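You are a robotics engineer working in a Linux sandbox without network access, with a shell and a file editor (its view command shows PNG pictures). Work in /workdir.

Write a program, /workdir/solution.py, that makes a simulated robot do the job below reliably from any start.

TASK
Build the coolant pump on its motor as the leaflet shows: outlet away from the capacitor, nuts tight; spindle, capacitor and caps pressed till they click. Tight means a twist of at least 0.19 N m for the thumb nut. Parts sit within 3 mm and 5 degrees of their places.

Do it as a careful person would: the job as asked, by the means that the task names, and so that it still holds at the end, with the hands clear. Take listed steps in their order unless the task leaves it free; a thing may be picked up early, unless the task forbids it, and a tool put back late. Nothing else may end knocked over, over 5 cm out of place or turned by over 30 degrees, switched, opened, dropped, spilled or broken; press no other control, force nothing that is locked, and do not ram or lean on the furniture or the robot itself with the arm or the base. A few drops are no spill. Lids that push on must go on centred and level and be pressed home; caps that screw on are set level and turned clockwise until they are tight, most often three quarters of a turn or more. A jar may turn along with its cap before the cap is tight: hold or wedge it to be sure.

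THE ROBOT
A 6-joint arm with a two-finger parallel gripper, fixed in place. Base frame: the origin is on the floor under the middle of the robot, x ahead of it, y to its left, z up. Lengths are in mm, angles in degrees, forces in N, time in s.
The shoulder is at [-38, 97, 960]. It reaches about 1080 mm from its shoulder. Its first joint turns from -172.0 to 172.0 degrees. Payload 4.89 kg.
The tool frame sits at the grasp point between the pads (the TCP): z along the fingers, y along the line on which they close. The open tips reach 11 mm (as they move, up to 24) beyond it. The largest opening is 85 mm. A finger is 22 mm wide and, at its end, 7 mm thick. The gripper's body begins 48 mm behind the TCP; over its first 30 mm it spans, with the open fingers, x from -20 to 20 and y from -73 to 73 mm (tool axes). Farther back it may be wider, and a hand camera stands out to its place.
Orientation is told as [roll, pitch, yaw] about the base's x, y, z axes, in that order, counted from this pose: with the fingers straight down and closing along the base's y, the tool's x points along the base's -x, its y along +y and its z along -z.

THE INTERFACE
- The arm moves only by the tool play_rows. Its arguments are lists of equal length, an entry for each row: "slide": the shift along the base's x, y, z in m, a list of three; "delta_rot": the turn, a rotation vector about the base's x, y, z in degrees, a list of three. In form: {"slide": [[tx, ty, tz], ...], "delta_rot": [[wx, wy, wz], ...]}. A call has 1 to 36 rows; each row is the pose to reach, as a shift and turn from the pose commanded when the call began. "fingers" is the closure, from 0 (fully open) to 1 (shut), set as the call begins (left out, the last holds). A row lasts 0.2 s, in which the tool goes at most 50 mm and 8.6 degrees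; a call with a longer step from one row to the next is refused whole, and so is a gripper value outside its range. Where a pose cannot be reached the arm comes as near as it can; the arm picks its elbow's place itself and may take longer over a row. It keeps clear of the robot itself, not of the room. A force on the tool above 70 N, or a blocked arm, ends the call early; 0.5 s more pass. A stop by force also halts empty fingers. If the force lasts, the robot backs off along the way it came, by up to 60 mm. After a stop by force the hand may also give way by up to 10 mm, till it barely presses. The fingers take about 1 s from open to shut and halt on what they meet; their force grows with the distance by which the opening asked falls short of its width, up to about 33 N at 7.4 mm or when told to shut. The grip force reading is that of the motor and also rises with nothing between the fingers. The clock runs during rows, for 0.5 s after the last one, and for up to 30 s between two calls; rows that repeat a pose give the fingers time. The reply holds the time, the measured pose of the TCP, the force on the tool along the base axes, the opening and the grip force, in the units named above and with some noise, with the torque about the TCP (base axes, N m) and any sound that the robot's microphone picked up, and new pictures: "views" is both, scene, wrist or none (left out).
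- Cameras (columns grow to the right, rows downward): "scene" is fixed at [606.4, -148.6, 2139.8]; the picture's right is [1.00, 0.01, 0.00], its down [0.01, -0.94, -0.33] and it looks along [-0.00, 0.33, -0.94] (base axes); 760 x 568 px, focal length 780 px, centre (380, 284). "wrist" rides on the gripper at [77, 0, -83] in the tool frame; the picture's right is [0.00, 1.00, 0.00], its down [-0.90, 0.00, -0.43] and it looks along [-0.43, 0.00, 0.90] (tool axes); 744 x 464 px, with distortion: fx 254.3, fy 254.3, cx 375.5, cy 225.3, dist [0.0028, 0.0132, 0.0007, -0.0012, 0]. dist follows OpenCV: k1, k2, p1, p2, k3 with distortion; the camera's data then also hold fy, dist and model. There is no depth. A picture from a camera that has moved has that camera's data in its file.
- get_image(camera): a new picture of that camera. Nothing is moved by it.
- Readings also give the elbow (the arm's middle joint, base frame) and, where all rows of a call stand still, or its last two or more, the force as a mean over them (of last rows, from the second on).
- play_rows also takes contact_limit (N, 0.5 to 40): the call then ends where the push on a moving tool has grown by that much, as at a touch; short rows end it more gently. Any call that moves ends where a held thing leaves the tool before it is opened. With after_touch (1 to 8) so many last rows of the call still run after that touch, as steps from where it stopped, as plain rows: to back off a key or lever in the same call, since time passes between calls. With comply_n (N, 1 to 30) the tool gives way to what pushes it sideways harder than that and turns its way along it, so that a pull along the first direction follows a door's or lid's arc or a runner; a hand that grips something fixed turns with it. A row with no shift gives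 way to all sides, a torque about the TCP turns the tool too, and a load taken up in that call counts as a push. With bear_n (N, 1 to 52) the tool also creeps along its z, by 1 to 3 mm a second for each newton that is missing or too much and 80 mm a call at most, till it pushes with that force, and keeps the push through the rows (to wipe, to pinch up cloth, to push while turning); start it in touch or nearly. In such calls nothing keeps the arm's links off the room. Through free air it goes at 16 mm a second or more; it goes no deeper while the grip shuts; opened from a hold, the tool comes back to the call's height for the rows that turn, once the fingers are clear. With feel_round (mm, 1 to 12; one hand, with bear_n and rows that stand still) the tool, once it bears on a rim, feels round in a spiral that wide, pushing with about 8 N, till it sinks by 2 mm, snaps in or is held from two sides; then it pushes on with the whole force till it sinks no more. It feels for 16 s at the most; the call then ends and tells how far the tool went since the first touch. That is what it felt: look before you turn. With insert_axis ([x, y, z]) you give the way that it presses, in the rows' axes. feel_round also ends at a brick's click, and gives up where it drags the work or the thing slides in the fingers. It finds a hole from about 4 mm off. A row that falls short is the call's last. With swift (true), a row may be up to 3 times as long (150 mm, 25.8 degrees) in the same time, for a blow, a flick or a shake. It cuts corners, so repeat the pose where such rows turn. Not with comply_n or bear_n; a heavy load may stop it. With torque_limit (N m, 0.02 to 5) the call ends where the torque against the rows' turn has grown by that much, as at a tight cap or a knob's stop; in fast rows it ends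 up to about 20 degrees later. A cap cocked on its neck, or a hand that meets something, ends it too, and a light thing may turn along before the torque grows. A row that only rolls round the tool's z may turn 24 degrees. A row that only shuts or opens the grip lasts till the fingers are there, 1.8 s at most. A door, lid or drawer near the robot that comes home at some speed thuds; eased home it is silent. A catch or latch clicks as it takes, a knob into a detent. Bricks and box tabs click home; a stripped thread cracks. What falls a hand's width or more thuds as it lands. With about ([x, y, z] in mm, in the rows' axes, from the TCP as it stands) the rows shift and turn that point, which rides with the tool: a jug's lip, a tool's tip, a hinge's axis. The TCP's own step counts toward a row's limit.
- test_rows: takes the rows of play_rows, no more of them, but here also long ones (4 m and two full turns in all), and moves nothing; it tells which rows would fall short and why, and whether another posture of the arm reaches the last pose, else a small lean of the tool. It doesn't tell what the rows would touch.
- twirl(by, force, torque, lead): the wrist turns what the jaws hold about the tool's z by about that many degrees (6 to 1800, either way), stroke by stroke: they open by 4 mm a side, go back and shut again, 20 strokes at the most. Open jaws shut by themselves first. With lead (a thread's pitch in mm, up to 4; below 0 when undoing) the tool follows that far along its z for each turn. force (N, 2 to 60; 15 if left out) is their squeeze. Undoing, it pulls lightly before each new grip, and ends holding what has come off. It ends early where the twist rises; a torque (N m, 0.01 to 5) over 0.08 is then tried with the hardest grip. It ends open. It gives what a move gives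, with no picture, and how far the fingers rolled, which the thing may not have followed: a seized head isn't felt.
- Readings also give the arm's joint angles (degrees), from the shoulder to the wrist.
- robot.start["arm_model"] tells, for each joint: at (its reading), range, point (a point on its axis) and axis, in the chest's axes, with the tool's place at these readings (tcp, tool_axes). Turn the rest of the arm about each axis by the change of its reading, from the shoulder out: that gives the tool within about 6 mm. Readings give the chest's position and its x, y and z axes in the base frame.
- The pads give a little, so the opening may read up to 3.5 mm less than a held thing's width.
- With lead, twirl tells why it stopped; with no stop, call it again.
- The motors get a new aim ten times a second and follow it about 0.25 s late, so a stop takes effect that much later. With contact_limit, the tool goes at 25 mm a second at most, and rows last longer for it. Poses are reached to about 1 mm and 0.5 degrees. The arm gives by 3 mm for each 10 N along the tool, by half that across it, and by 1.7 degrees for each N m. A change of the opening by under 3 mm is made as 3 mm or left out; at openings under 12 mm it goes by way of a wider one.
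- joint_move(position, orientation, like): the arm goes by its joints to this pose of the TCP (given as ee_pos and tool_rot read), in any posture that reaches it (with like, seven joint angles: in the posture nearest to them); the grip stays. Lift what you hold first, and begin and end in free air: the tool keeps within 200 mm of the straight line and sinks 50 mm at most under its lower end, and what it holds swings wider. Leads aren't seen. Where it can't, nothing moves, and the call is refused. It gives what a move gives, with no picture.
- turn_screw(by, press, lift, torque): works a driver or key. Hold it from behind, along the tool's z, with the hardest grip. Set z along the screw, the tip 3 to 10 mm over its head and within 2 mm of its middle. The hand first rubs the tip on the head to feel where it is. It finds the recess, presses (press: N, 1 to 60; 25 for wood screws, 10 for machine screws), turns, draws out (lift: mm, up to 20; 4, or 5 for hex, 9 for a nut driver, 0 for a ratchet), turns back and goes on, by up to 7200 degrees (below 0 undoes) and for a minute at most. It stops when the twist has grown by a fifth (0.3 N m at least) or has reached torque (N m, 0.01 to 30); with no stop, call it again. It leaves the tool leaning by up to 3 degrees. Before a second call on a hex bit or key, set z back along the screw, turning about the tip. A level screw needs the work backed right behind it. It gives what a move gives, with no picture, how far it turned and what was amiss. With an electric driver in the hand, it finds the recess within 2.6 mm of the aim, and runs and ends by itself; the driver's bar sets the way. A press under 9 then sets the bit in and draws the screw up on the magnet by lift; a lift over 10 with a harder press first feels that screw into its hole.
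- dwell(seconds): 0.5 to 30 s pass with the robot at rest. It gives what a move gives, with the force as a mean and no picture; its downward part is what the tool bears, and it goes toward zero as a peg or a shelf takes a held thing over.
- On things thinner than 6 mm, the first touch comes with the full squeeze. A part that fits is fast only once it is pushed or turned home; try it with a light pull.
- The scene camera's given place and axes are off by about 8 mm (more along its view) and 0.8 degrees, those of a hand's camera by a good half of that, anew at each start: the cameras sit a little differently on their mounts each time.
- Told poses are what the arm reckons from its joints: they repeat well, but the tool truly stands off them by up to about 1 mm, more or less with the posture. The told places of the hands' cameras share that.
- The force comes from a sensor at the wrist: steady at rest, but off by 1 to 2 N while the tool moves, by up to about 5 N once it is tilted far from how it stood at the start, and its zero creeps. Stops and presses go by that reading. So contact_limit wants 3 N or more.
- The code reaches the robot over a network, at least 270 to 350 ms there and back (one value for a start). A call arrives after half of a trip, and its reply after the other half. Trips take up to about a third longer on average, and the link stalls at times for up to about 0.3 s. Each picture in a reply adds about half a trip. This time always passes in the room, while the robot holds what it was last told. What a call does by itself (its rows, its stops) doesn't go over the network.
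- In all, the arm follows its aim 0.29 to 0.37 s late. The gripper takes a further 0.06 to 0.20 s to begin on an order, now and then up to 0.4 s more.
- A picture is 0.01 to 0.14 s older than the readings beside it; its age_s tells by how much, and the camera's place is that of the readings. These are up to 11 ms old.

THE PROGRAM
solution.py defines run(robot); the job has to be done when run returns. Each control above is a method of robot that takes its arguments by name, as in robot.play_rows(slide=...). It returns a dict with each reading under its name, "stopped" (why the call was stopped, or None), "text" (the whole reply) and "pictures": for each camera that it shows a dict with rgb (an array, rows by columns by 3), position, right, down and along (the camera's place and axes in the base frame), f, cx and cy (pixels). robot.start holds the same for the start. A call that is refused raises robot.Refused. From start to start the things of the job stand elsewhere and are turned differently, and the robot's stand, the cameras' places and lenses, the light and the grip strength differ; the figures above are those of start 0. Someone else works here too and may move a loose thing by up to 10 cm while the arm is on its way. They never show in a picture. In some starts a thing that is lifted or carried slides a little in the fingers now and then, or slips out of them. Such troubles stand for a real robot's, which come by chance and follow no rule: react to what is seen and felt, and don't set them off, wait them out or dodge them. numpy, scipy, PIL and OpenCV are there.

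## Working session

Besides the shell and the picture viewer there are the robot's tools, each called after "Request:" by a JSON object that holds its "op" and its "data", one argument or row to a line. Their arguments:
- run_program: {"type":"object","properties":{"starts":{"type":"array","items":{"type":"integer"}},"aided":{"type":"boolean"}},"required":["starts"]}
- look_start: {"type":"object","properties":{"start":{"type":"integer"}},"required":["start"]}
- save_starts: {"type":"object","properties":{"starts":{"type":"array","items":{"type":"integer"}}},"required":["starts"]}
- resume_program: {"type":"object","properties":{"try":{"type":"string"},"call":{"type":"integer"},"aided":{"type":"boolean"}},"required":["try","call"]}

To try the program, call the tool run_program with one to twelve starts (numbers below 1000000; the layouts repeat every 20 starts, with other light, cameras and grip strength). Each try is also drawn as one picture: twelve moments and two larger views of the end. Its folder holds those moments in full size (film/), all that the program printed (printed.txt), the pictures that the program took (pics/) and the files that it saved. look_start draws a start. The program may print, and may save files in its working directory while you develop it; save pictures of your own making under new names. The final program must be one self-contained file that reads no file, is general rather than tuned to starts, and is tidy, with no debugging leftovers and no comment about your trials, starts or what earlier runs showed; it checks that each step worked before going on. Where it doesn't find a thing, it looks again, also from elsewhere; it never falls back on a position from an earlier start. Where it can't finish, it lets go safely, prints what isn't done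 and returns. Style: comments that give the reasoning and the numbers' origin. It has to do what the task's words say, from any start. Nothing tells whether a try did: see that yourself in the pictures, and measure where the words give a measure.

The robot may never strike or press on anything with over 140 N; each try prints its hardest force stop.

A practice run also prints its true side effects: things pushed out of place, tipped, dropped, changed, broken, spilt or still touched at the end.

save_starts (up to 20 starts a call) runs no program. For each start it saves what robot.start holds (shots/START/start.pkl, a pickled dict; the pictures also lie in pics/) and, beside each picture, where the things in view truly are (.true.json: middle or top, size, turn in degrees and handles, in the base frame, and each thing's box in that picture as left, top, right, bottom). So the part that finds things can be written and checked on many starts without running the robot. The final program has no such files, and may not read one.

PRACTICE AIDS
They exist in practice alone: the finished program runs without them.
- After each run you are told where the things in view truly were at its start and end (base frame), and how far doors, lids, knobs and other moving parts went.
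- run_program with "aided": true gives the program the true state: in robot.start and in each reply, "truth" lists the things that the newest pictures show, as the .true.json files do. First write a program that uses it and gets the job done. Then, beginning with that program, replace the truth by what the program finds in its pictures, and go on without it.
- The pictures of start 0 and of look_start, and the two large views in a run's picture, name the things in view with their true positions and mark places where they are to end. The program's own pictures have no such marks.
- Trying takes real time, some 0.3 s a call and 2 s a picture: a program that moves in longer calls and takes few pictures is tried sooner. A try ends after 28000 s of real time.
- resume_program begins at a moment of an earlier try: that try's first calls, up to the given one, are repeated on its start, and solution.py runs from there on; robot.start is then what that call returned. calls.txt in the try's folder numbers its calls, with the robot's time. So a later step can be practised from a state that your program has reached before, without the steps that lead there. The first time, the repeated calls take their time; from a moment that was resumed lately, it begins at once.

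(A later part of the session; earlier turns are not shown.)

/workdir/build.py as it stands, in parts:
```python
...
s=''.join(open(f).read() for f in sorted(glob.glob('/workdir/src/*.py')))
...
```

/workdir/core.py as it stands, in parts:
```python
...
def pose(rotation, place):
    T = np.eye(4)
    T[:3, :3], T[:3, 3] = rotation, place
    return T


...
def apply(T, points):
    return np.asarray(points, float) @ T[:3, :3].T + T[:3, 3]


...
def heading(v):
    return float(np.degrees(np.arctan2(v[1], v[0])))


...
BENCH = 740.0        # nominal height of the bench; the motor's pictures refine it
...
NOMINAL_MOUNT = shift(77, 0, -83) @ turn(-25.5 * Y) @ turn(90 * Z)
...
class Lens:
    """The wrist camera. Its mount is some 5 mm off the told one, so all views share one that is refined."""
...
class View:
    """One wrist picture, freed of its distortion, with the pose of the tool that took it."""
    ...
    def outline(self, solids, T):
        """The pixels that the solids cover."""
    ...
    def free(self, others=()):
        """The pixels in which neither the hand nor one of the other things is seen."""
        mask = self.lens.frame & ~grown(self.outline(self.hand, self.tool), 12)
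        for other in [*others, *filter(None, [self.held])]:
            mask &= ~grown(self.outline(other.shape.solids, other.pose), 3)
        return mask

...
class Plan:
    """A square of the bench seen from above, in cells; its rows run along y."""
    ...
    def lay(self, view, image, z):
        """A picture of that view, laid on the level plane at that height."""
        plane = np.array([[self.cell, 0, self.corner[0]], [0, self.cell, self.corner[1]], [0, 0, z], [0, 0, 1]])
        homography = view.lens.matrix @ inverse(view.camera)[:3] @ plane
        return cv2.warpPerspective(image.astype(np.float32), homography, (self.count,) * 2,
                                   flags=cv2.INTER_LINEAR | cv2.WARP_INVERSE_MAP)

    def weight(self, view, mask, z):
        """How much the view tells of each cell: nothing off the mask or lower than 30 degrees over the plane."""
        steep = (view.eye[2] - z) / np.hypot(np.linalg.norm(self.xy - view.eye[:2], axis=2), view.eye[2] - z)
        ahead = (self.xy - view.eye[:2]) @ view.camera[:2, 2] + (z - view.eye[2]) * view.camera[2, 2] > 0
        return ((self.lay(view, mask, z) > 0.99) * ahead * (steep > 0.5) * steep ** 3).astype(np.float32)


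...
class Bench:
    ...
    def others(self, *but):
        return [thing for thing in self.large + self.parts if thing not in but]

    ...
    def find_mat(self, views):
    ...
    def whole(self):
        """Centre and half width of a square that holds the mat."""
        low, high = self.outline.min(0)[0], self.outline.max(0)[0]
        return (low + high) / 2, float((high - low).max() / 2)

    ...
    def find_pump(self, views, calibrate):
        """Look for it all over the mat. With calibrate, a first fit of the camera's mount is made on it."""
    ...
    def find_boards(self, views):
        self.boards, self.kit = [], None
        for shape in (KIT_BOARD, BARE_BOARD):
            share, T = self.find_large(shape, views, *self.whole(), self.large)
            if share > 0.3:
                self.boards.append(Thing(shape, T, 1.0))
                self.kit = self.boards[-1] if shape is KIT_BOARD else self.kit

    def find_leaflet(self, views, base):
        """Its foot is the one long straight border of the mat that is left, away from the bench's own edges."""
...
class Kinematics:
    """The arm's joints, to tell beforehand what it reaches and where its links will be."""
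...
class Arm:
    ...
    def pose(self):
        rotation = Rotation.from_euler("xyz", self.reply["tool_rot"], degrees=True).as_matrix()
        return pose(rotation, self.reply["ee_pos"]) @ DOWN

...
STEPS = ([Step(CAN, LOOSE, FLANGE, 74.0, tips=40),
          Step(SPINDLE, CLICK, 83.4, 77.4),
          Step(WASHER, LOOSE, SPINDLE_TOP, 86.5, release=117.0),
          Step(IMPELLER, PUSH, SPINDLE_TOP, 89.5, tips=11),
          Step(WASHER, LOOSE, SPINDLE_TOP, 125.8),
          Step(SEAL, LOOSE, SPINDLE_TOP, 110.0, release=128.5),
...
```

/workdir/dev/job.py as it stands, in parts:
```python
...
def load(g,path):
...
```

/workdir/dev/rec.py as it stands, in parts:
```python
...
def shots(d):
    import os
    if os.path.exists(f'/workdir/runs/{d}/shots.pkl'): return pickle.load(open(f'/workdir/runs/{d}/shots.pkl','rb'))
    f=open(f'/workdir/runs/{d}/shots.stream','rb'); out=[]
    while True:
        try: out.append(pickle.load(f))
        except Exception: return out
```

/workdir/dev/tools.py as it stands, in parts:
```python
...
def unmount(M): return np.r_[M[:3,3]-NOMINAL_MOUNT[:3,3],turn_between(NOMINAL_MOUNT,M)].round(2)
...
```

```bash
cd /workdir && cat build.py dev/job.py dev/d_job.py dev/d_spin.py dev/d_drop.py dev/t50.py dev/t51.py dev/show.py dev/tools.py dev/ed.py; ls runs/032_start70
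```

```text
import glob,sys
s=''.join(open(f).read() for f in sorted(glob.glob('/workdir/src/*.py')))
open('/workdir/core.py','w').write(s)
if len(sys.argv)>1:
    extra='' if sys.argv[1]=='final' else open(sys.argv[1]).read()
    open('/workdir/solution.py','w').write((s+extra).rstrip()+'\n')
"""dev driver: runs the steps, logs against the truth, pickles the state after each step (state_K.pkl)."""
from dev.rec import *
import glob,os,io,traceback,json
G={}
LOG=[]
def log(*a):
    fm=lambda x:f'{x:.2f}' if isinstance(x,float) else '('+' '.join(map(fm,x))+')' if isinstance(x,tuple) else str(x)
    s=' '.join(map(fm,a))
    f=G.get('fitter'); pre=f"[{G['rec'].n} {f.arm.reply['t']:.0f}] " if f else ''
    if a[0]=='TROUBLE' and 'ValueError' in s: s+=traceback.format_exc()[-700:]
    if a[0]=='slide': G['slide']=a[1]; return
    open('log.txt','a').write(pre+s+'\n')
NAMES={'magnet can':'magnet can','spindle':'ceramic spindle','thrust washer':'thrust washer','impeller':'magnet impeller','seal':'casing seal','casing':'pump casing','thumb nut':'thumb nut','port cap':'port cap','capacitor':'motor capacitor'}
def versus(g,shape,T):
    """estimate minus truth (aided only)"""
    tr=G['rec'].truth
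    m=g['apply'](T,shape.middle+((17.5,0,0) if shape.name=='casing' else 0))
    c=[t for t in tr or [] if t['name']==NAMES.get(shape.name)]
    if not c: return f"at {m} lean {g['lean'](T):.0f}"
    t=min(c,key=lambda t:np.linalg.norm(m-t['centre']))
    return f"at {m} err {m-t['centre']} lean {g['lean'](T):.0f}/{t['tilt']}"
def save(g,f,k):
    class P(pickle.Pickler):
        def persistent_id(s,o):
            if type(o).__name__=='Shape':
                for n,v in g.items():
                    if v is o: return ('g',n)
                return ('new',o.name,[(type(x).__name__,x.__dict__) for x in o.solids],o.colours)
            if type(o).__name__=='Thing': return ('thing',id(o),o.__dict__)
    P(open(f'state_{k}.pkl','wb')).dump(dict(bench=f.bench.__dict__,mount=f.lens.mount,gains=f.lens.gains,k=k,n=G['rec'].n,t=f.arm.reply['t'],pos=f.arm.reply['ee_pos']))
def load(g,path):
    seen={}
    class U(pickle.Unpickler):
        def persistent_load(s,p):
            if p[0]=='g': return g[p[1]]
            if p[0]=='new':
                so=[]
                for n,d in p[2]: x=object.__new__(g[n]); x.__dict__.update(d); so.append(x)
                return g['Shape'](p[1],so,p[3],is_round=False)
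            if p[1] not in seen:
                x=g['Thing'](p[2]['shape'],p[2]['pose']); x.__dict__.update(p[2]); seen[p[1]]=x
            return seen[p[1]]
    return U(open(path,'rb')).load()
def instrument(g,f):
    def wrap(obj,name,after):
        fn=getattr(obj,name)
        def w(*a,**k):
            old=G['rec'].tag; G['rec'].tag=(old+'/'+name)[-60:]
            try: r=fn(*a,**k)
            finally: G['rec'].tag=old
            after(r,*a,**k); return r
        setattr(obj,name,w)
    wrap(f,'survey',lambda r,*a:log('survey',' '.join(f'{p.shape.name[-7:]}{tuple(p.middle[:2].round().astype(int).tolist())}'+('' if p.sure or p.stock else '?') for p in f.bench.parts)))
    wrap(f,'inspect',lambda r,p:log('inspect',p.shape.name,'->',r and f"{r.shape.name} {versus(g,r.shape,r.pose)} sh {r.share:.2f} ev {r.evidence:.0f}"))
    wrap(f,'pick',lambda r,p,gr:log('picked tilt',g['tilt_of'](p.pose@gr),'slant',g['tilt_of'](gr),'width',f.arm.width))
    wrap(f,'set_down',lambda r,t,goal=None:log('set down tilt',t,goal,versus(g,r.shape,r.pose)))
    wrap(f,'recover',lambda r,*a:log('recovered',[(t['name'][-8:],*t['centre'],t['tilt']) for t in G['rec'].seen.values() if t['name']==NAMES[g['STEPS'][G['k']].shape.name]])); wrap(f,'insert',lambda r,*a:None); wrap(f,'drag',lambda r,p:log('dragged',f.arm.force)); wrap(f,'pump_views',lambda r:log('pump views')); wrap(f,'tour',lambda r,*a:log('tour',len(r))); wrap(f,'centre_seal',lambda r:log('centred'))
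    fn=f.check_hold
    def ch(view):
        b=f.grasp; m=f.held.shape.middle
        try: fn(view)
        finally:
            a=f.held.pose
            log('hold d',g['apply'](a,m)-g['apply'](b,m),round(g['turn_between'](b,a)[1]),'sh',f.held.share,G.get('slide'),'w',f.arm.width,versus(g,f.held.shape,view.tool@a))
            G['holds'].append((G['rec'].n,f.held.shape.name,b,a))
    f.check_hold=ch; G['holds']=[]
    fp=f.bench.follow_pump
    def follow(*a,**k):
        b=f.bench.pump.pose; fp(*a,**k); p=f.bench.pump
        log('pump d',(p.pose-b)[:3,3],g['turn_between'](b,p.pose)[2],'sh',p.share)
    f.bench.follow_pump=follow
def begin(robot,g):
    rec=G['rec']=Rec(robot); f=G['fitter']=g['Fitter'](rec); k=0
    f.bench.wanted=[s.shape for s in g['STEPS']]
    if robot.start['t']>0:
        start=os.getcwd().split('start')[-1]
        for p in sorted(glob.glob(f'/workdir/runs/*_start{start}/state_*.pkl'),reverse=True):
            st=load(g,p)
            if abs(st['t']-robot.start['t'])<1e-3 and np.allclose(st['pos'],robot.start['ee_pos'],atol=.3): break
        else: raise Exception('no state for t=%s'%robot.start['t'])
        f.bench.__dict__.update({a:b for a,b in st['bench'].items() if not callable(b)}); f.lens.mount=st['mount']; f.lens.gains=st['gains']; k=st['k']; rec.n=st['n']; f.built=f.bench.pump.shape; f.calibrated=True
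    return rec,f,k
def drive(robot,g,last=14,force=(),extra=None,drops={},skip=(),drags=()):
    rec,f,k0=begin(robot,g); t=time.time(); k=k0
    instrument(g,f); follow=f.bench.__dict__['follow_pump']
    force=set(force); ins=f.insert
    def insert(step):
        if k in force: force.discard(k); raise g['Trouble']('forced')
        return ins(step)
    f.insert=insert
    play=f.arm.play; drops=dict(drops); rng=np.random.default_rng(int(os.getcwd().split('start')[-1])); picked=[None]
    def dplay(poses,**o):
        if not f.held: picked[0]=f.arm.aim[:3,3]
        if f.held and k in drops and 'fingers' not in o:
            mode,u=drops[k]; st=g['STEPS'][k]; goal=f.place(st,st.entry)[:3,3]
            for j,P in enumerate(poses):
                foot=(P@f.held.pose)[:3,3]; d=np.hypot(*(foot-goal)[:2]); a=P[:3,3]-picked[0]
                if {'rise':a[2]>10+110*u,'carry':np.hypot(*a[:2])>u*d+20,'near':d<25+70*u,'hover':d<5 and foot[2]-goal[2]<8+40*u}[mode]:
                    del drops[k]; log('DROP',mode,foot,'from goal',foot-goal)
                    if j: play(poses[:j])
                    try: play((poses[j:]+poses[-1:]*3)[:3],fingers=1-min(f.arm.width+10,85)/85)
                    except g['Trouble']: pass
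                    f.arm.play=play
                    try: f.arm.set_fingers(f.arm.width); 
                    finally: f.arm.play=dplay
                    raise g['Trouble']('the part slipped out of the fingers')
        return play(poses,**o)
    f.arm.play=dplay
    def checkpoint(k):
        del f.bench.__dict__['follow_pump']; save(g,f,k); f.bench.follow_pump=follow; log('== state',k,'call',rec.n,'real',round(time.time()-t)); pickle.dump(dict(mount=f.lens.mount,gains=f.lens.gains,holds=G['holds']),open('lens.pkl','wb'))
    try:
        for k in range(k0,last):
            if k in skip: continue
            rec.tag=str(k); G['k']=k
            if k in drags:
                try: f.drag(f.find(g['STEPS'][k].shape))
                except g['Trouble'] as e: log('DRAG TROUBLE',repr(e))
            try: f.do(g['STEPS'][k])
            except g['Trouble']:
                if not skip: raise
                print('step',k,'FAILED'); log('FAILED',k); f.stand_clear(); f.expect(g['STEPS'][k],None)
                if k in (0,1,6): break
            checkpoint(k+1)
            if extra: extra(f,k)
        print('all done')
    except Exception as e:
        print('step',k,repr(e)); log(traceback.format_exc()[-900:])
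    finally:
        try: f.stand_clear()
        except Exception as e: log(traceback.format_exc()[-900:])
        print('t',f.arm.reply['t'],'real',round(time.time()-t),'in calls',round(rec.wall),'pics',len(rec.shots))
        rec.save(); pickle.dump(dict(mount=f.lens.mount,gains=f.lens.gains,holds=G['holds']),open('lens.pkl','wb'))
import sys; sys.path.insert(0,'/workdir')
from dev.job import *
def run(robot):
    n=int(os.getcwd().split('start')[-1])
    def again(f,k):
        if k==10 and n in (42,50):
            for s in STEPS[7:9]:
                f.retighten(s,Thing(NUT,f.place(s,s.seat)))
    drive(robot,globals(),force={43:(1,2,5),46:(1,4,5,6),56:(0,1,2,3,5,13)}.get(n,()),extra=again)
import sys; sys.path.insert(0,'/workdir')
from dev.job import *
def run(robot):
    n=int(os.getcwd().split('start')[-1]); rng=np.random.default_rng(n)
    modes=('rise','near','carry','hover')
    drive(robot,globals(),last=2,drops={1:(modes[n%4],0.3+0.7*rng.random())})


import sys; sys.path.insert(0,'/workdir')
from dev.job import *
def run(robot):
    n=int(os.getcwd().split('start')[-1]); rng=np.random.default_rng(n)
    modes=('rise','near','carry','hover')
    drive(robot,globals(),drops={k:(modes[(n+i)%4],rng.random()) for i,k in enumerate((0,1,2,3,5,6,7,11,13))},skip=(8,9,10,12),drags=(3,7,11,13) if n%4==0 else ())
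from dev.show import *
import types
def fitter(d,k):
    n=int(d.split('start')[-1]); R,lens,L=openrun(d); b,st=state(d,k)
    f=Fitter(types.SimpleNamespace(start=pickle.load(open(f'shots/{n%20}/start.pkl','rb')))); f.bench=b; f.lens=lens; f.built=b.pump.shape; f.calibrated=True
    return f
if __name__=='__main__':
    f=fitter('031_start64',1); step=STEPS[1]; b=f.bench
    lying=resting(SPINDLE,turn(93*Y),np.array([300,300,740.]))
    for slant in (-55,-50,-45,-40,-35,-30,-20,20,30,35,40,45,50,55):
        for spin in (0,180):
            spun=turn(spin*Z); T=lying@spun@turn(slant*Y)@DOWN
            if TILTS[0]<=tilt_of(T)<=TILTS[1]+8:
                for grip,depth in slanted_grips(SPINDLE,SPINDLE.bands[0],slant,[lying@spun])[:1]:
                    o=[]
                    for s in range(0,360,90):
                        low=f.place(step,step.release+3,s)@grip; pts,room=hand_points(13)
                        o.append(gaps(apply(low,pts),room,[b.pump]).min())
                    pts,room=hand_points(13); W=apply(lying@spun@grip,pts)
                    print(slant,'tilt',round(tilt_of(T)),'depth %.1f'%depth,'grip',apply(grip,[0,0,fingertip(6)]),'pump gaps',np.array(o),'mat gap other than pads %.1f'%(W[room>0,2]-room[room>0]-740).min(),[f.arm.reaches(f.place(step,80,s)@grip) for s in range(0,360,90)])
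from dev.t50 import *
import time,multiprocessing as mp
def choose(f,step,part,moves):
    cost,grip=f.direct_grip(step,part); found=[(cost-3,grip,None,None)]; c0=cost
    rests = SPINDLE_RESTS if step.shape is SPINDLE else {k: c for k, c in RESTS.items() if k < lean(part.pose) + 45}
    for goal,extra in rests.items() if cost>4.5+2*moves else ():
        if extra<min(e[0] for e in found): found+=[(c+extra,*r,goal) for c,*r in f.grips(part,span(180,5),goal)[:1]]
    return c0,min(found,key=lambda e:e[0])
def can_drag(f,part):
    class Ok(Exception): pass
    def stop(*a,**k): raise Ok()
    f.arm.set_fingers=stop
    try: f.drag(part)
    except Ok: return True
    except Trouble: return False
def chain(f,step,T):
    b=f.bench; sh=step.shape; txt=''; t0=time.time()
    for moves in range(5):
        part=Thing(sh,T,1.); b.parts.append(part)
        c0,(c,grip,tilt,goal)=choose(f,step,part,moves); b.parts.remove(part)
        if c==np.inf: txt+=' NO GRIP'+(' (drag ok)' if can_drag(f,part) else ' NO DRAG'); break
        txt+=f' [lean {lean(T):.0f} direct {c0:.1f} -> goal {goal} cost {c:.1f} tilt {tilt_of(T@grip):.0f} slant {tilt_of(grip):.0f}'
        if goal is None: txt+=']'; break
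        f.held=Thing(sh,inverse(grip)); f.arm.aim=moved(T@grip,45*Z); pl=goal==RAMP and f.ramps(tilt) or f.free_places(tilt); f.held=None
        txt+=f' places {len(pl)}]'
        if not pl: txt+=' NO PLACE'; break
        T=pl[0]@inverse(grip); L=lean(T)
        to={12:0,100:90,90:75 if sh is IMPELLER else 69 if sh is CAN else 90}.get(goal,None)
        if goal==RAMP and min(x.distance(apply(T,sh.core[0])).min() for x in b.boards)>2: to=93
        if to is not None: T=resting(sh,turn(unit(np.cross(Z,T[:3,2]))*(to-L))@T,np.r_[apply(T,sh.middle)[:2],740])
    return txt+f' {time.time()-t0:.0f}s'
def g(d):
    cv2.setNumThreads(1); f=fitter(d,1); step=STEPS[1]; b=f.bench; b.parts=[p for p in b.parts if p.shape is not SPINDLE]; rng=np.random.default_rng(1); out=[]
    while len(out)<3:
        c=np.r_[b.pump.middle[:2]+rng.uniform(-250,250,2),740]; T=resting(SPINDLE,turn(rng.uniform(0,360)*Z)@turn(93*Y),c)
        if b.inside(c)>30 and min(t.distance(apply(T,SPINDLE.hull)).min() for t in b.others())>1: out.append(f'{d[-2:]} {c[:2].round()}'+chain(f,step,T))
    for ln in (25,47):
        T=b.pump.pose@turn(rng.uniform(0,360)*Z)@shift(-(2 if ln==25 else 12),0,82 if ln==25 else 84)@turn(ln*Y); out.append(f'{d[-2:]} in can'+chain(f,step,T))
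    return out
if __name__=='__main__':
    with mp.Pool(2) as P:
        for o in P.imap(g,['031_start%d'%s for s in (64,65,66,67)]): print('\n'.join(o),flush=True)
from dev.tools import *
from dev import job
import core,glob
np.set_printoptions(precision=2,suppress=True,linewidth=160)
def openrun(d):
    S=job.shots(d); L=pickle.load(open(f'runs/{d}/lens.pkl','rb'))
    lens=Lens(S[0][2]['pictures']['wrist']); lens.mount=L['mount']; lens.gains=L['gains']
    return {c:r for _,c,r in S},lens,L
def state(d,k):
    st=job.load(vars(core),f'runs/{d}/state_{k}.pkl'); b=Bench(); b.__dict__.update(st['bench']); return b,st
def logged(d,word): return [(int(l[1:].split()[0]),l) for l in open(f'runs/{d}/log.txt') if l[0]=='[' and word in l]
import sys,pickle; sys.path.insert(0,'/workdir')
from core import *
def crop(v,c,rad,size=380,models=(),gamma=1,label='',rgb=None):
    d=np.array(c)-v.eye; z=unit(d); x=v.camera[:3,0]; x=-unit(x-z*(z@x)); y=np.cross(z,x)
    k=rad/norm(d)/(size/2); g=(np.arange(size)-size/2)*k
    r=z+g[None,:,None]*x+g[:,None,None]*y
    uv=v.project(v.eye+r*100).astype('f4')
    im=cv2.remap(v.image if rgb is None else rgb,uv[...,0],uv[...,1],cv2.INTER_CUBIC)[:,:,::-1]
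    im=(255*(np.clip(im,0,255)/255.)**gamma).astype('u1').copy()
    for solids,T in models:
        P,_=visible_edges(solids,T,v,1.5); W=apply(T,P)-v.eye
        for a,b in zip(W@x/(W@z)/k+size/2,W@y/(W@z)/k+size/2): cv2.circle(im,(int(round(a*8)),int(round(b*8))),8,(255,0,255),-1,cv2.LINE_AA,3)
    cv2.putText(im,str(label),(3,14),0,.45,(0,0,255),1); return im
def sheet(ims,name='/workdir/v/a.png',cols=4):
    ims=list(ims)
    while len(ims)%cols: ims.append(ims[0]*0)
    cv2.imwrite(name,np.vstack([np.hstack(ims[i:i+cols]) for i in range(0,len(ims),cols)]))
def fitdims(make,dims,T,views,free,posefree=(0,1,2,5),reaches=(6,4,3,2,1.5,1.5,1.5),lens=None,pitch=1.5,verbose=True):
    """offline: fit dims + pose (+mount)"""
    dims=dict(dims)
    for reach in reaches:
        n=len(free)+len(posefree)+(6 if lens else 0); H=np.eye(n)*.05; g=np.zeros(n); tot=[]
        for v in views:
            def pts(dm):
                eye=apply(inverse(T),v.eye); base=make(dims); cur=make(dm); out=[]
                for s0,s1 in zip(base,cur):
                    for a,b in zip(s0.edges(eye,pitch),s1.edges(eye,pitch)): out.append(b if len(a[0])==len(b[0]) else a)
                return np.vstack([p for p,_ in out]),np.vstack([t for _,t in out])
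            P,Tn=pts(dims); W=apply(T,P); keep=v.shows(W)&~hidden_by(make(dims),T,W,v.eye)
            if keep.sum()<5: continue
            uv=v.project(W[keep]); nr=unit(v.project(apply(T,P+.1*Tn)[keep])-uv)[:,::-1]*(1,-1)
            off,st=find_edges(v,uv,nr,reach); J=[];e=1e-3
            for k in free:
                J.append(((v.project(apply(T,pts({**dims,k:dims[k]+e})[0][keep]))-uv)*nr).sum(1)/e)
            def D(k):
                x=np.zeros(6);x[k]=e; return shift(*x[:3])@turn(x[3:])
            for k in posefree: J.append(((v.project(apply(T@D(k),P[keep]))-uv)*nr).sum(1)/e)
            if lens:
                for k in range(6): J.append(((lens.pixels(apply(inverse(v.camera@D(k)),W[keep]))-uv)*nr).sum(1)/e)
            J=np.array(J).T; w=st/(1+(off/(reach*.4))**2); H+=J.T@(J*w[:,None]); g+=J.T@(w*off); tot.append((np.average(np.abs(off),weights=w+1e-9).round(2),(st*np.exp(-off**2/2)).mean().round(2)))
        x=np.linalg.solve(H,g)
        for k,d in zip(free,x): dims[k]+=d
        y=np.zeros(6); y[list(posefree)]=x[len(free):len(free)+len(posefree)]; T=T@shift(*y[:3])@turn(y[3:])
        if lens: lens.mount=lens.mount@shift(*x[-6:-3])@turn(x[-3:])
    if verbose: print({k:round(float(dims[k]),2) for k in free},T[:3,3].round(2),round(heading(T[:3,0]),2),round(lean(T),2),[(float(a),float(b)) for a,b in tot])
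    return dims,T
def mount(x): return shift(*x[:3])@pose(turn(x[3:])[:3,:3]@NOMINAL_MOUNT[:3,:3],NOMINAL_MOUNT[:3,3])
def unmount(M): return np.r_[M[:3,3]-NOMINAL_MOUNT[:3,3],turn_between(NOMINAL_MOUNT,M)].round(2)
def add_stock(b):
    for shape,place in STOCK: b.parts.append(Thing(shape,b.kit.pose@shift(*place),2.0,True))
def sub(p,a,b):
    s=open(p).read(); assert s.count(a)==1,(p,a,s.count(a)); open(p,'w').write(s.replace(a,b))
def cut(p,a,b,new):
    s=open(p).read(); i=s.index(a); j=s.index(b,i) if b else len(s); open(p,'w').write(s[:i]+new+s[j:])
calls.txt
film
film.png
lens.pkl
log.txt
pics
printed.txt
replies.txt
shots.stream
solution.py
```

```bash
cd /workdir && grep -v "pump d\|tour\|survey \|hold d" runs/032_start70/log.txt | cut -c1-170 | head -90
```

```text
[18 82] pump views
[18 82] recovered [('gnet can', 476.0, 680.0, 760.0, 0)]
[22 130] inspect magnet can -> magnet can at [475.5 679.3 759.6] err [-0.5 -0.7 -0.4] lean 0/0 sh 0.53 ev 497
[29 166] picked tilt 30.00 slant 30.00 width 57.30
[36 202] set down tilt 30.00 0 at [116.  717.  760.1] err [  0.    0.  -49.9] lean 1/0
[40 224] inspect magnet can -> magnet can at [115.8 716.5 759.4] err [-0.2 -0.5 -0.6] lean 0/0 sh 0.52 ev 465
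[46 248] picked tilt -0.00 slant 0.00 width 58.00
[52 268] set down tilt 0.00 0 at [116. 717. 760.] err [  0.   0. -51.] lean 0/0
[56 289] inspect magnet can -> magnet can at [116.  716.9 759.4] err [ 0.  -0.1 -0.6] lean 0/0 sh 0.52 ev 481
[62 313] picked tilt -0.00 slant 0.00 width 57.50
[68 334] set down tilt 0.00 0 at [116. 717. 760.] err [  0.   0. -51.] lean 0/0
[72 354] inspect magnet can -> magnet can at [115.8 716.8 759.7] err [-0.2 -0.2 -0.3] lean 0/0 sh 0.52 ev 465
[78 377] picked tilt -0.00 slant 0.00 width 56.80
[84 398] set down tilt 0.00 0 at [116. 717. 760.] err [  0.   0. -51.] lean 0/0
[88 418] inspect magnet can -> magnet can at [115.5 716.7 759.7] err [-0.5 -0.3 -0.3] lean 0/0 sh 0.52 ev 472
[94 442] picked tilt -0.00 slant 0.00 width 56.80
[100 463] set down tilt 0.00 0 at [116. 717. 760.] err [ -0.   0. -50.] lean 0/0
[104 483] inspect magnet can -> magnet can at [116.  716.7 759.5] err [ 0.  -0.3 -0.5] lean 0/0 sh 0.52 ev 479
[110 507] picked tilt -0.00 slant 0.00 width 57.50
[116 527] set down tilt 0.00 0 at [116. 717. 760.] err [  0.   0. -51.] lean 0/0
[116 527] TROUBLE Trouble('the magnet can could not be set upright')
[127 567] recovered [('gnet can', 116.0, 717.0, 811.0, 0), ('gnet can', 116.0, 717.0, 760.0, 0)]
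[132 617] inspect magnet can -> magnet can at [115.7 717.1 759.2] err [-0.3  0.1 -0.8] lean 0/0 sh 0.52 ev 481
[138 639] picked tilt -0.00 slant 0.00 width 57.30
[139 643] TROUBLE Trouble('the part slipped out of the fingers')
[150 681] recovered [('gnet can', 76.0, 734.0, 763.0, 69)]
[155 731] inspect magnet can -> magnet can at [ 75.5 734.3 763.3] err [-0.5  0.3  0.3] lean 68/69 sh 0.53 ev 396
[162 761] picked tilt 48.20 slant -20.00 width 57.50
[169 788] set down tilt -20.00 0 at [116. 717. 760.] err [  0.   1. -50.] lean 0/1
[173 809] inspect magnet can -> magnet can at [115.9 716.3 759.3] err [-0.1 -0.7 -0.7] lean 0/0 sh 0.51 ev 455
[179 831] picked tilt -0.00 slant 0.00 width 56.80
[185 852] set down tilt 0.00 0 at [116. 717. 760.] err [  0.   0. -50.] lean 0/0
[189 873] inspect magnet can -> magnet can at [116.1 716.8 759.6] err [ 0.1 -0.2 -0.4] lean 0/0 sh 0.53 ev 488
[195 895] picked tilt -0.00 slant 0.00 width 57.30
[201 916] set down tilt 0.00 0 at [116.  717.  759.9] err [  0.    0.  -51.1] lean 0/0
[205 937] inspect magnet can -> magnet can at [115.8 716.9 759.5] err [-0.2 -0.1 -0.5] lean 0/0 sh 0.52 ev 485
[211 959] picked tilt -0.00 slant 0.00 width 57.50
[217 979] set down tilt 0.00 0 at [116. 717. 760.] err [  0.   0. -50.] lean 0/0
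[221 1000] inspect magnet can -> magnet can at [116.1 716.9 759.3] err [ 0.1 -0.1 -0.7] lean 0/0 sh 0.52 ev 469
[227 1022] picked tilt -0.00 slant 0.00 width 57.50
[233 1043] set down tilt 0.00 0 at [116. 717. 760.] err [  0.   0. -51.] lean 0/0
[237 1064] inspect magnet can -> magnet can at [115.8 716.9 759.4] err [-0.2 -0.1 -0.6] lean 0/0 sh 0.52 ev 479
[243 1087] picked tilt -0.00 slant 0.00 width 57.50
[249 1108] set down tilt 0.00 0 at [116. 717. 760.] err [  0.   0. -51.] lean 0/0
[249 1108] TROUBLE Trouble('the magnet can could not be set upright')
[260 1147] recovered [('gnet can', 116.0, 717.0, 811.0, 0), ('gnet can', 116.0, 717.0, 760.0, 0)]
[264 1192] inspect magnet can -> magnet can at [115.8 716.7 759.5] err [-0.2 -0.3 -0.5] lean 0/0 sh 0.53 ev 491
[270 1215] picked tilt -0.00 slant 0.00 width 57.50
[276 1236] set down tilt 0.00 0 at [116. 717. 760.] err [  0.   0. -51.] lean 0/0
[280 1257] inspect magnet can -> magnet can at [116.  716.3 759.7] err [-0.  -0.7 -0.3] lean 0/0 sh 0.52 ev 470
[286 1279] picked tilt -0.00 slant 0.00 width 56.80
[292 1300] set down tilt 0.00 0 at [116. 717. 760.] err [ -0.   1. -51.] lean 0/0
[296 1320] inspect magnet can -> magnet can at [116.  716.3 759.5] err [-0.   0.3 -0.5] lean 0/0 sh 0.52 ev 473
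[302 1342] picked tilt -0.00 slant 0.00 width 57.30
[308 1363] set down tilt 0.00 0 at [116. 717. 760.] err [  0.   1. -51.] lean 0/0
[312 1384] inspect magnet can -> magnet can at [115.7 716.5 759.3] err [-0.3 -0.5 -0.7] lean 0/0 sh 0.51 ev 456
[318 1405] picked tilt -0.00 slant 0.00 width 58.00
[324 1426] set down tilt 0.00 0 at [116. 717. 760.] err [  0.   0. -51.] lean 0/0
[328 1446] inspect magnet can -> magnet can at [115.4 716.4 759.5] err [-0.6 -0.6 -0.5] lean 0/0 sh 0.51 ev 457
[334 1468] picked tilt -0.00 slant 0.00 width 57.30
[340 1489] set down tilt 0.00 0 at [116. 717. 760.] err [  0.   1. -50.] lean 0/0
[344 1510] inspect magnet can -> magnet can at [115.6 716.2 759.3] err [-0.4  0.2 -0.7] lean 0/0 sh 0.52 ev 478
[350 1531] picked tilt -0.00 slant 0.00 width 57.50
[356 1552] set down tilt 0.00 0 at [116. 717. 760.] err [  0.   1. -50.] lean 0/0
[356 1552] TROUBLE Trouble('the magnet can could not be set upright')
[356 1552] Traceback (most recent call last):
  File "/workdir/dev/job.py", line 118, in drive
    try: f.do(g['STEPS'][k])
         ~~~~^^^^^^^^^^^^^^^
  File "solution.py", line 2077, in do
    raise Trouble(f"the {step.shape.name} could not be fitted")
<run_path>.Trouble: the magnet can could not be fitted
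```

```bash
cd /workdir && cat dev/rec.py | head -60; grep "survey" runs/032_start70/log.txt | head -3 | cut -c1-500; ls runs | grep -E "start(10|30|50|70)$"; cat dev/mock.py | head -80
```

```text
"""dev: records every reply that has a picture; prints truth comparisons."""
import pickle,time,copy
import numpy as np
np.set_printoptions(precision=1,suppress=True,linewidth=170)
class Rec:
    def __init__(s,robot,n=0):
        s.robot=robot; s.start=robot.start; s.Refused=robot.Refused; s.shots=[]; s.n=n; s.tag=''; s.truth=robot.start.get('truth'); s.wall=0; s.past=[]; s.seen={}
    def __getattr__(s,name):
        f=getattr(s.robot,name)
        def g(**kw):
            t=time.time(); r=f(**kw); s.n+=1; s.wall+=time.time()-t
            if r.get('stopped') and 'as much as' not in r['stopped'] or 'heard' in r['text']: open('replies.txt','a').write(f'[{s.n}] {name} '+' | '.join(l for l in r['text'].splitlines() if l.startswith(('heard','stop','ee_pos','gripper_w')))+'\n')
            if r.get('pictures'): s.shots.append(s.n); f_=open('shots.stream','ab'); pickle.dump((s.tag,s.n,r),f_); f_.close(); s.truth=r.get('truth'); s.note()
            return r
        return g
    def note(s):
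        s.past=(s.past+[s.truth or []])[-9:]
        s.seen={(t['name'],*[round(x/6) for x in t['centre']]):t for tr in s.past for t in tr}
    def save(s): pass
def shots(d):
    import os
    if os.path.exists(f'/workdir/runs/{d}/shots.pkl'): return pickle.load(open(f'/workdir/runs/{d}/shots.pkl','rb'))
    f=open(f'/workdir/runs/{d}/shots.stream','rb'); out=[]
    while True:
        try: out.append(pickle.load(f))
        except Exception: return out
[18 82] survey  washer(315, 544)  washer(268, 581) spindle(352, 591) seal(315, 715) mething(679, 784)? mething(455, 1054)? mething(1147, 413)? mething(839, 567)? net can(476, 679) mething(956, 578)? pacitor(908, 702)? pacitor(846, 737)? pacitor(331, 853) mething(927, 608)? ort cap(584, 159) umb nut(855, 180) umb nut(346, 390) mething(813, 764)? mething(830, 660)? pacitor(449, 338)? ort cap(491, 691)? umb nut(413, 386) ort cap(495, 686)? ort cap(493, 694)?
[127 567] survey  washer(315, 544)  washer(268, 580) spindle(352, 591) seal(315, 715) mething(879, 702)? mething(449, 1054)? mething(1137, 419)? mething(698, 675)? net can(116, 717) mething(610, 747)? pacitor(331, 853) mpeller(679, 806)? mething(633, 735)? ort cap(584, 159) mething(744, 802)? umb nut(853, 179)? umb nut(346, 389) mething(772, 738)? mething(1198, 370)? mpeller(455, 344)? umb nut(413, 386)
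[150 681] survey  washer(315, 544)  washer(268, 580) spindle(352, 591) seal(315, 715) mething(866, 700)? mething(440, 1046)? mething(1145, 411)? net can(76, 735) mething(588, 743)? pacitor(331, 854) ort cap(584, 159) mething(745, 799)? mething(673, 803)? umb nut(853, 179)? umb nut(345, 390) mething(646, 750)? mething(453, 342)? umb nut(413, 386)
021_start10
027_start50
032_start70
"""smoke test: python3 -m dev.mock RUNDIR [calls]  - plays solution.py against recorded pictures (nearest pose), ideal kinematics"""
import sys,os,pickle,runpy,numpy as np,shutil
sys.path.insert(0,'/workdir'); import core as C
from scipy.spatial.transform import Rotation
d=sys.argv[1]; N=int(sys.argv[2]) if len(sys.argv)>2 else 60; n=int(d.split('start')[-1])
S=[r for _,_,r in pickle.load(open(f'runs/{d}/shots.pkl','rb'))]
def P(r): return C.pose(Rotation.from_euler('xyz',r['tool_rot'],degrees=True).as_matrix(),r['ee_pos'])@C.DOWN
class Done(BaseException): pass
class Robot:
    class Refused(Exception): pass
    def __init__(s):
        s.start=pickle.load(open(f'shots/{n}/start.pkl' if os.path.exists(f'shots/{n}/start.pkl') else f'shots/{n%20}/start.pkl','rb'))
        s.start['pictures']['wrist']={**S[0]['pictures']['wrist']}; s.T=P(s.start); s.k=C.Kinematics(s.start); s.w=85.; s.n=0; s.i=0
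    def play_rows(s,slide,delta_rot,views=None,fingers=None,**o):
        s.n+=1
        if s.n>N: raise Done()
        s.T=C.pose(C.turn(delta_rot[-1])[:3,:3]@s.T[:3,:3],s.T[:3,3]+np.array(slide[-1])*1000)
        near=S[min(range(len(S)),key=lambda i:C.norm((P(S[i])-s.T)[:3,3])+2*C.norm(C.turn_between(P(S[i]),s.T))+abs(i-s.i)*.2)]
        if fingers is not None: s.w=85*(1-fingers) if fingers<1 else s.w-7.4
        q=s.k.solve(s.T,leeway=99); q7=np.zeros(7); q7[s.k.real]=q
        r=dict(near,t=s.n*3.,stopped=None,text='',gripper_width=max(s.w,0),pictures={},ee_pos=s.T[:3,3].tolist(),tool_rot=Rotation.from_matrix((s.T@C.DOWN)[:3,:3]).as_euler('xyz',degrees=True).tolist()); r['joint angles']=q7.tolist()
        if views: s.i=[x is near for x in S].index(True); r.update(pictures=near['pictures'],ee_pos=near['ee_pos'],tool_rot=near['tool_rot'])
        return r
R=Robot(); w=f'/tmp/mock_start{n}'; shutil.rmtree(w,ignore_errors=True); os.makedirs(w); os.chdir(w)
try: runpy.run_path('/workdir/solution.py')['run'](R)
except Done: print('mock done')
if os.path.exists('log.txt'): os.system('cut -c1-200 log.txt | tail -25')
```

View /workdir/runs/032_start70/film.png

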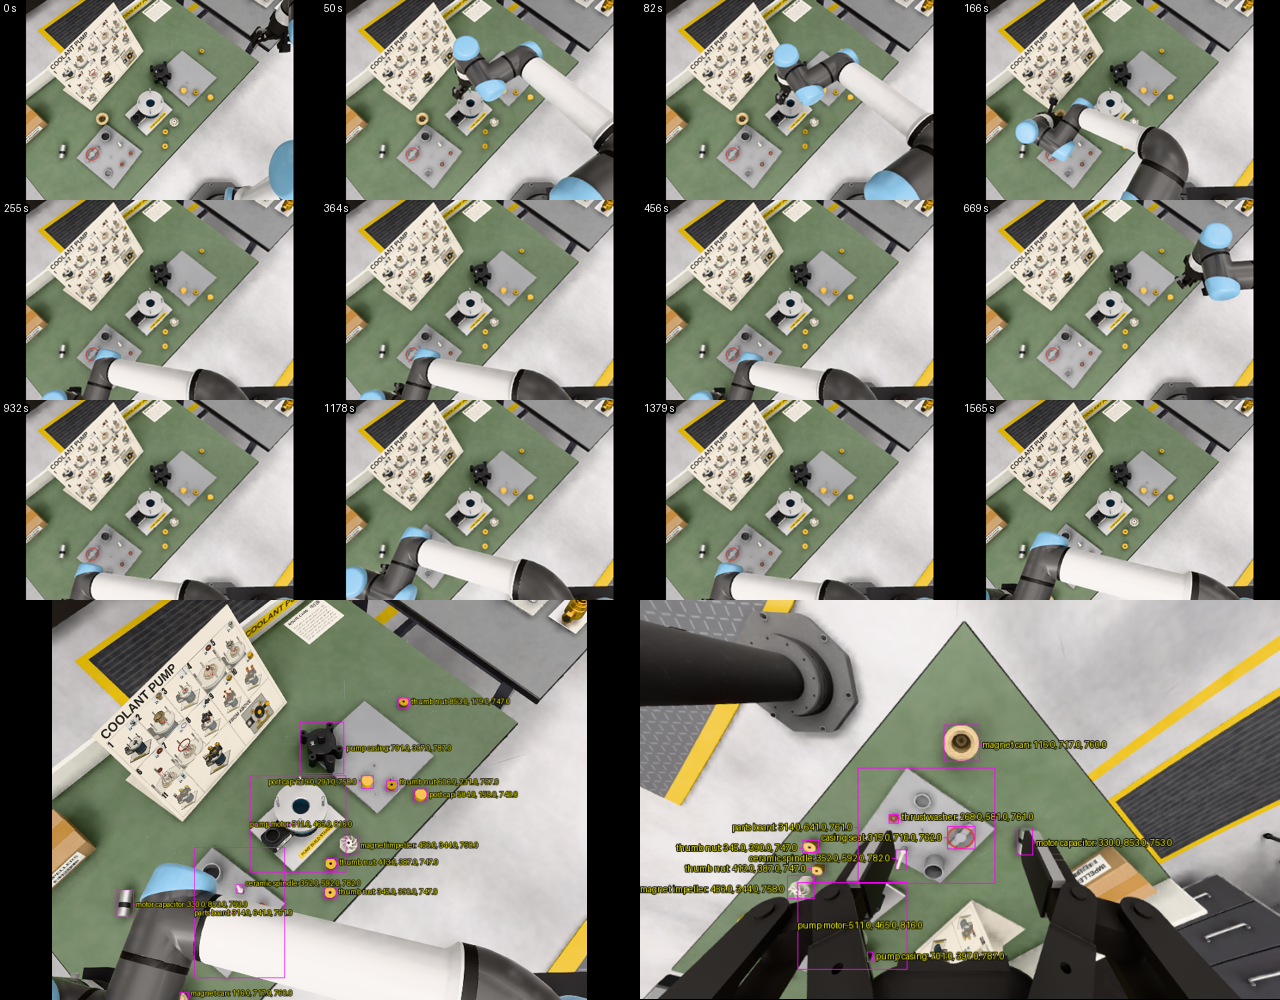

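```bash
cd /workdir && python3 build.py && cat > dev/t60.py <<'E'
from dev.show import *
import sys,time
def tourviews(d,which=0):
    S=job.shots(d); L=pickle.load(open(f'runs/{d}/lens.pkl','rb'))
    lens=Lens(S[0][2]['pictures']['wrist']); lens.mount=L['mount']; lens.gains=L['gains']
    groups=[];last=None
    for tag,n,r in S:
        if tag.endswith('survey/tour'):
            if last is None or n>last+2: groups.append([])
            groups[-1].append(r); last=n
    return [View(r,lens) for r in groups[which]],lens,len(groups)
def top(b,views,name='/workdir/v/a.png',extra=()):
    c,h=b.whole(); plan=Plan(c,h+60,1.6); acc=0;ws=1e-3
    for v in views:
        w=plan.weight(v,v.free(),BENCH)**3; acc=acc+w[...,None]*plan.lay(v,v.image,BENCH); ws=ws+w
    im=(acc/ws[...,None]).clip(0,255).astype('u1')[:,:,::-1].copy()
    px=lambda P:((np.asarray(P)[...,:2]-plan.corner)/plan.cell).round().astype(np.int32)
    cv2.polylines(im,[px(b.outline[:,0])],True,(255,255,0),1)
    for t in list(b.others())+list(extra):
        cv2.polylines(im,[cv2.convexHull(px(apply(t.pose,t.shape.hull)))],True,(255,0,255),1)
    im=im[::-1].copy()
    for t in b.others():
        u,v=px(t.middle); cv2.putText(im,t.shape.name[-6:],(int(u),int(im.shape[0]-v)),0,.4,(0,0,255),1)
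    cv2.imwrite(name,im)
if __name__=='__main__':
    d=sys.argv[1]; n=int(d.split('start')[-1]); views,lens,k=tourviews(d,int(sys.argv[2]))
    st=pickle.load(open(f'shots/{n%20}/start.pkl','rb')); base=Kinematics(st).points[0]*(1,1,0)
    b=Bench(); b.wanted=[s.shape for s in STEPS]; b.find_mat(views); b.find_pump(views,False); b.find_boards(views); b.find_leaflet(views,base)
    print(len(views),k,b.pump.pose[:3,3],[(x.shape.name,x.pose[:3,3]) for x in b.boards],b.leaflet.pose[:3,3],heading(b.leaflet.pose[:3,0]))
    top(b,views)
E
python3 -m dev.t60 032_start70 0
```

```text
9 4 [523.12 452.16 740.  ] [('parts board', array([313.7, 639.8, 740. ])), ('second board', array([698.55, 274.79, 740.  ]))] [695.3  619.07 740.  ] -36.83276047812246
```

View /workdir/v/a.png

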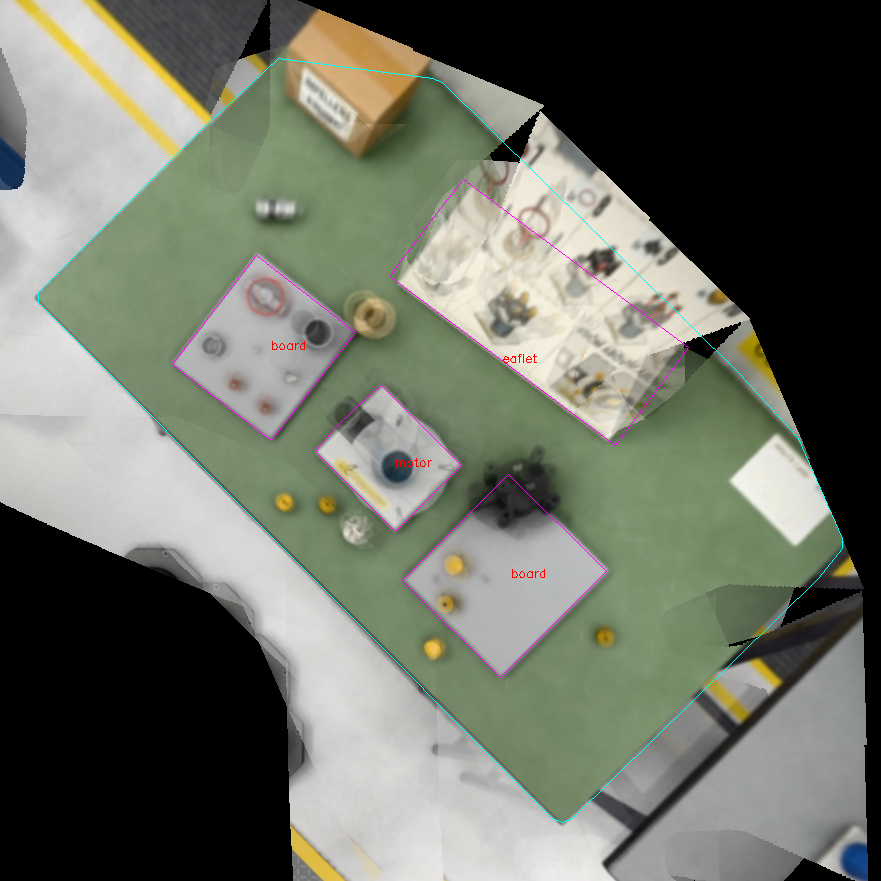

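```bash
cd /workdir && cat > dev/t61.py <<'E'
from dev.t60 import *
d=sys.argv[1]; n=int(d.split('start')[-1]); views,lens,k=tourviews(d,0); M=lens.mount; lens.mount=NOMINAL_MOUNT.copy()
st=pickle.load(open(f'shots/{n%20}/start.pkl','rb')); base=Kinematics(st).points[0]*(1,1,0)
b=Bench(); b.wanted=[s.shape for s in STEPS]; b.find_mat(views); b.find_pump(views,True); print(unmount(lens.mount),unmount(M))
fl=b.find_large
def w(*a,**k):
    r=fl(*a,**k); print(a[0].name,r[0],r[1][:3,3]); return r
b.find_large=w
for _ in range(2):
    b.find_boards(views); b.find_leaflet(views,base)
    print(b.pump.pose[:3,3],[(x.shape.name,x.pose[:3,3]) for x in b.boards],b.leaflet.pose[:3,3],heading(b.leaflet.pose[:3,0]))
    lens.mount=M; b.find_mat(views)
E
python3 -m dev.t61 032_start70
```

```text
[ 2.2   2.44 -2.38  0.07  0.16 -0.11] [ 2.2   3.01 -2.34  0.11  0.16 -0.06]
parts board 0.5024588238456789 [313.87 639.83 740.  ]
second board 0.5667887136323602 [698.62 274.73 740.  ]
[523.24 452.06 740.  ] [('parts board', array([313.87, 639.83, 740.  ])), ('second board', array([698.62, 274.73, 740.  ]))] [695.32 619.11 740.  ] -36.80709620311065
parts board 0.4965519614861837 [313.7 639.8 740. ]
second board 0.655308971197586 [843.1  648.64 740.  ]
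[523.24 452.06 740.  ] [('parts board', array([313.7, 639.8, 740. ])), ('second board', array([843.1 , 648.64, 740.  ]))] [550.99 259.02 740.  ] -45.256051146037905
```

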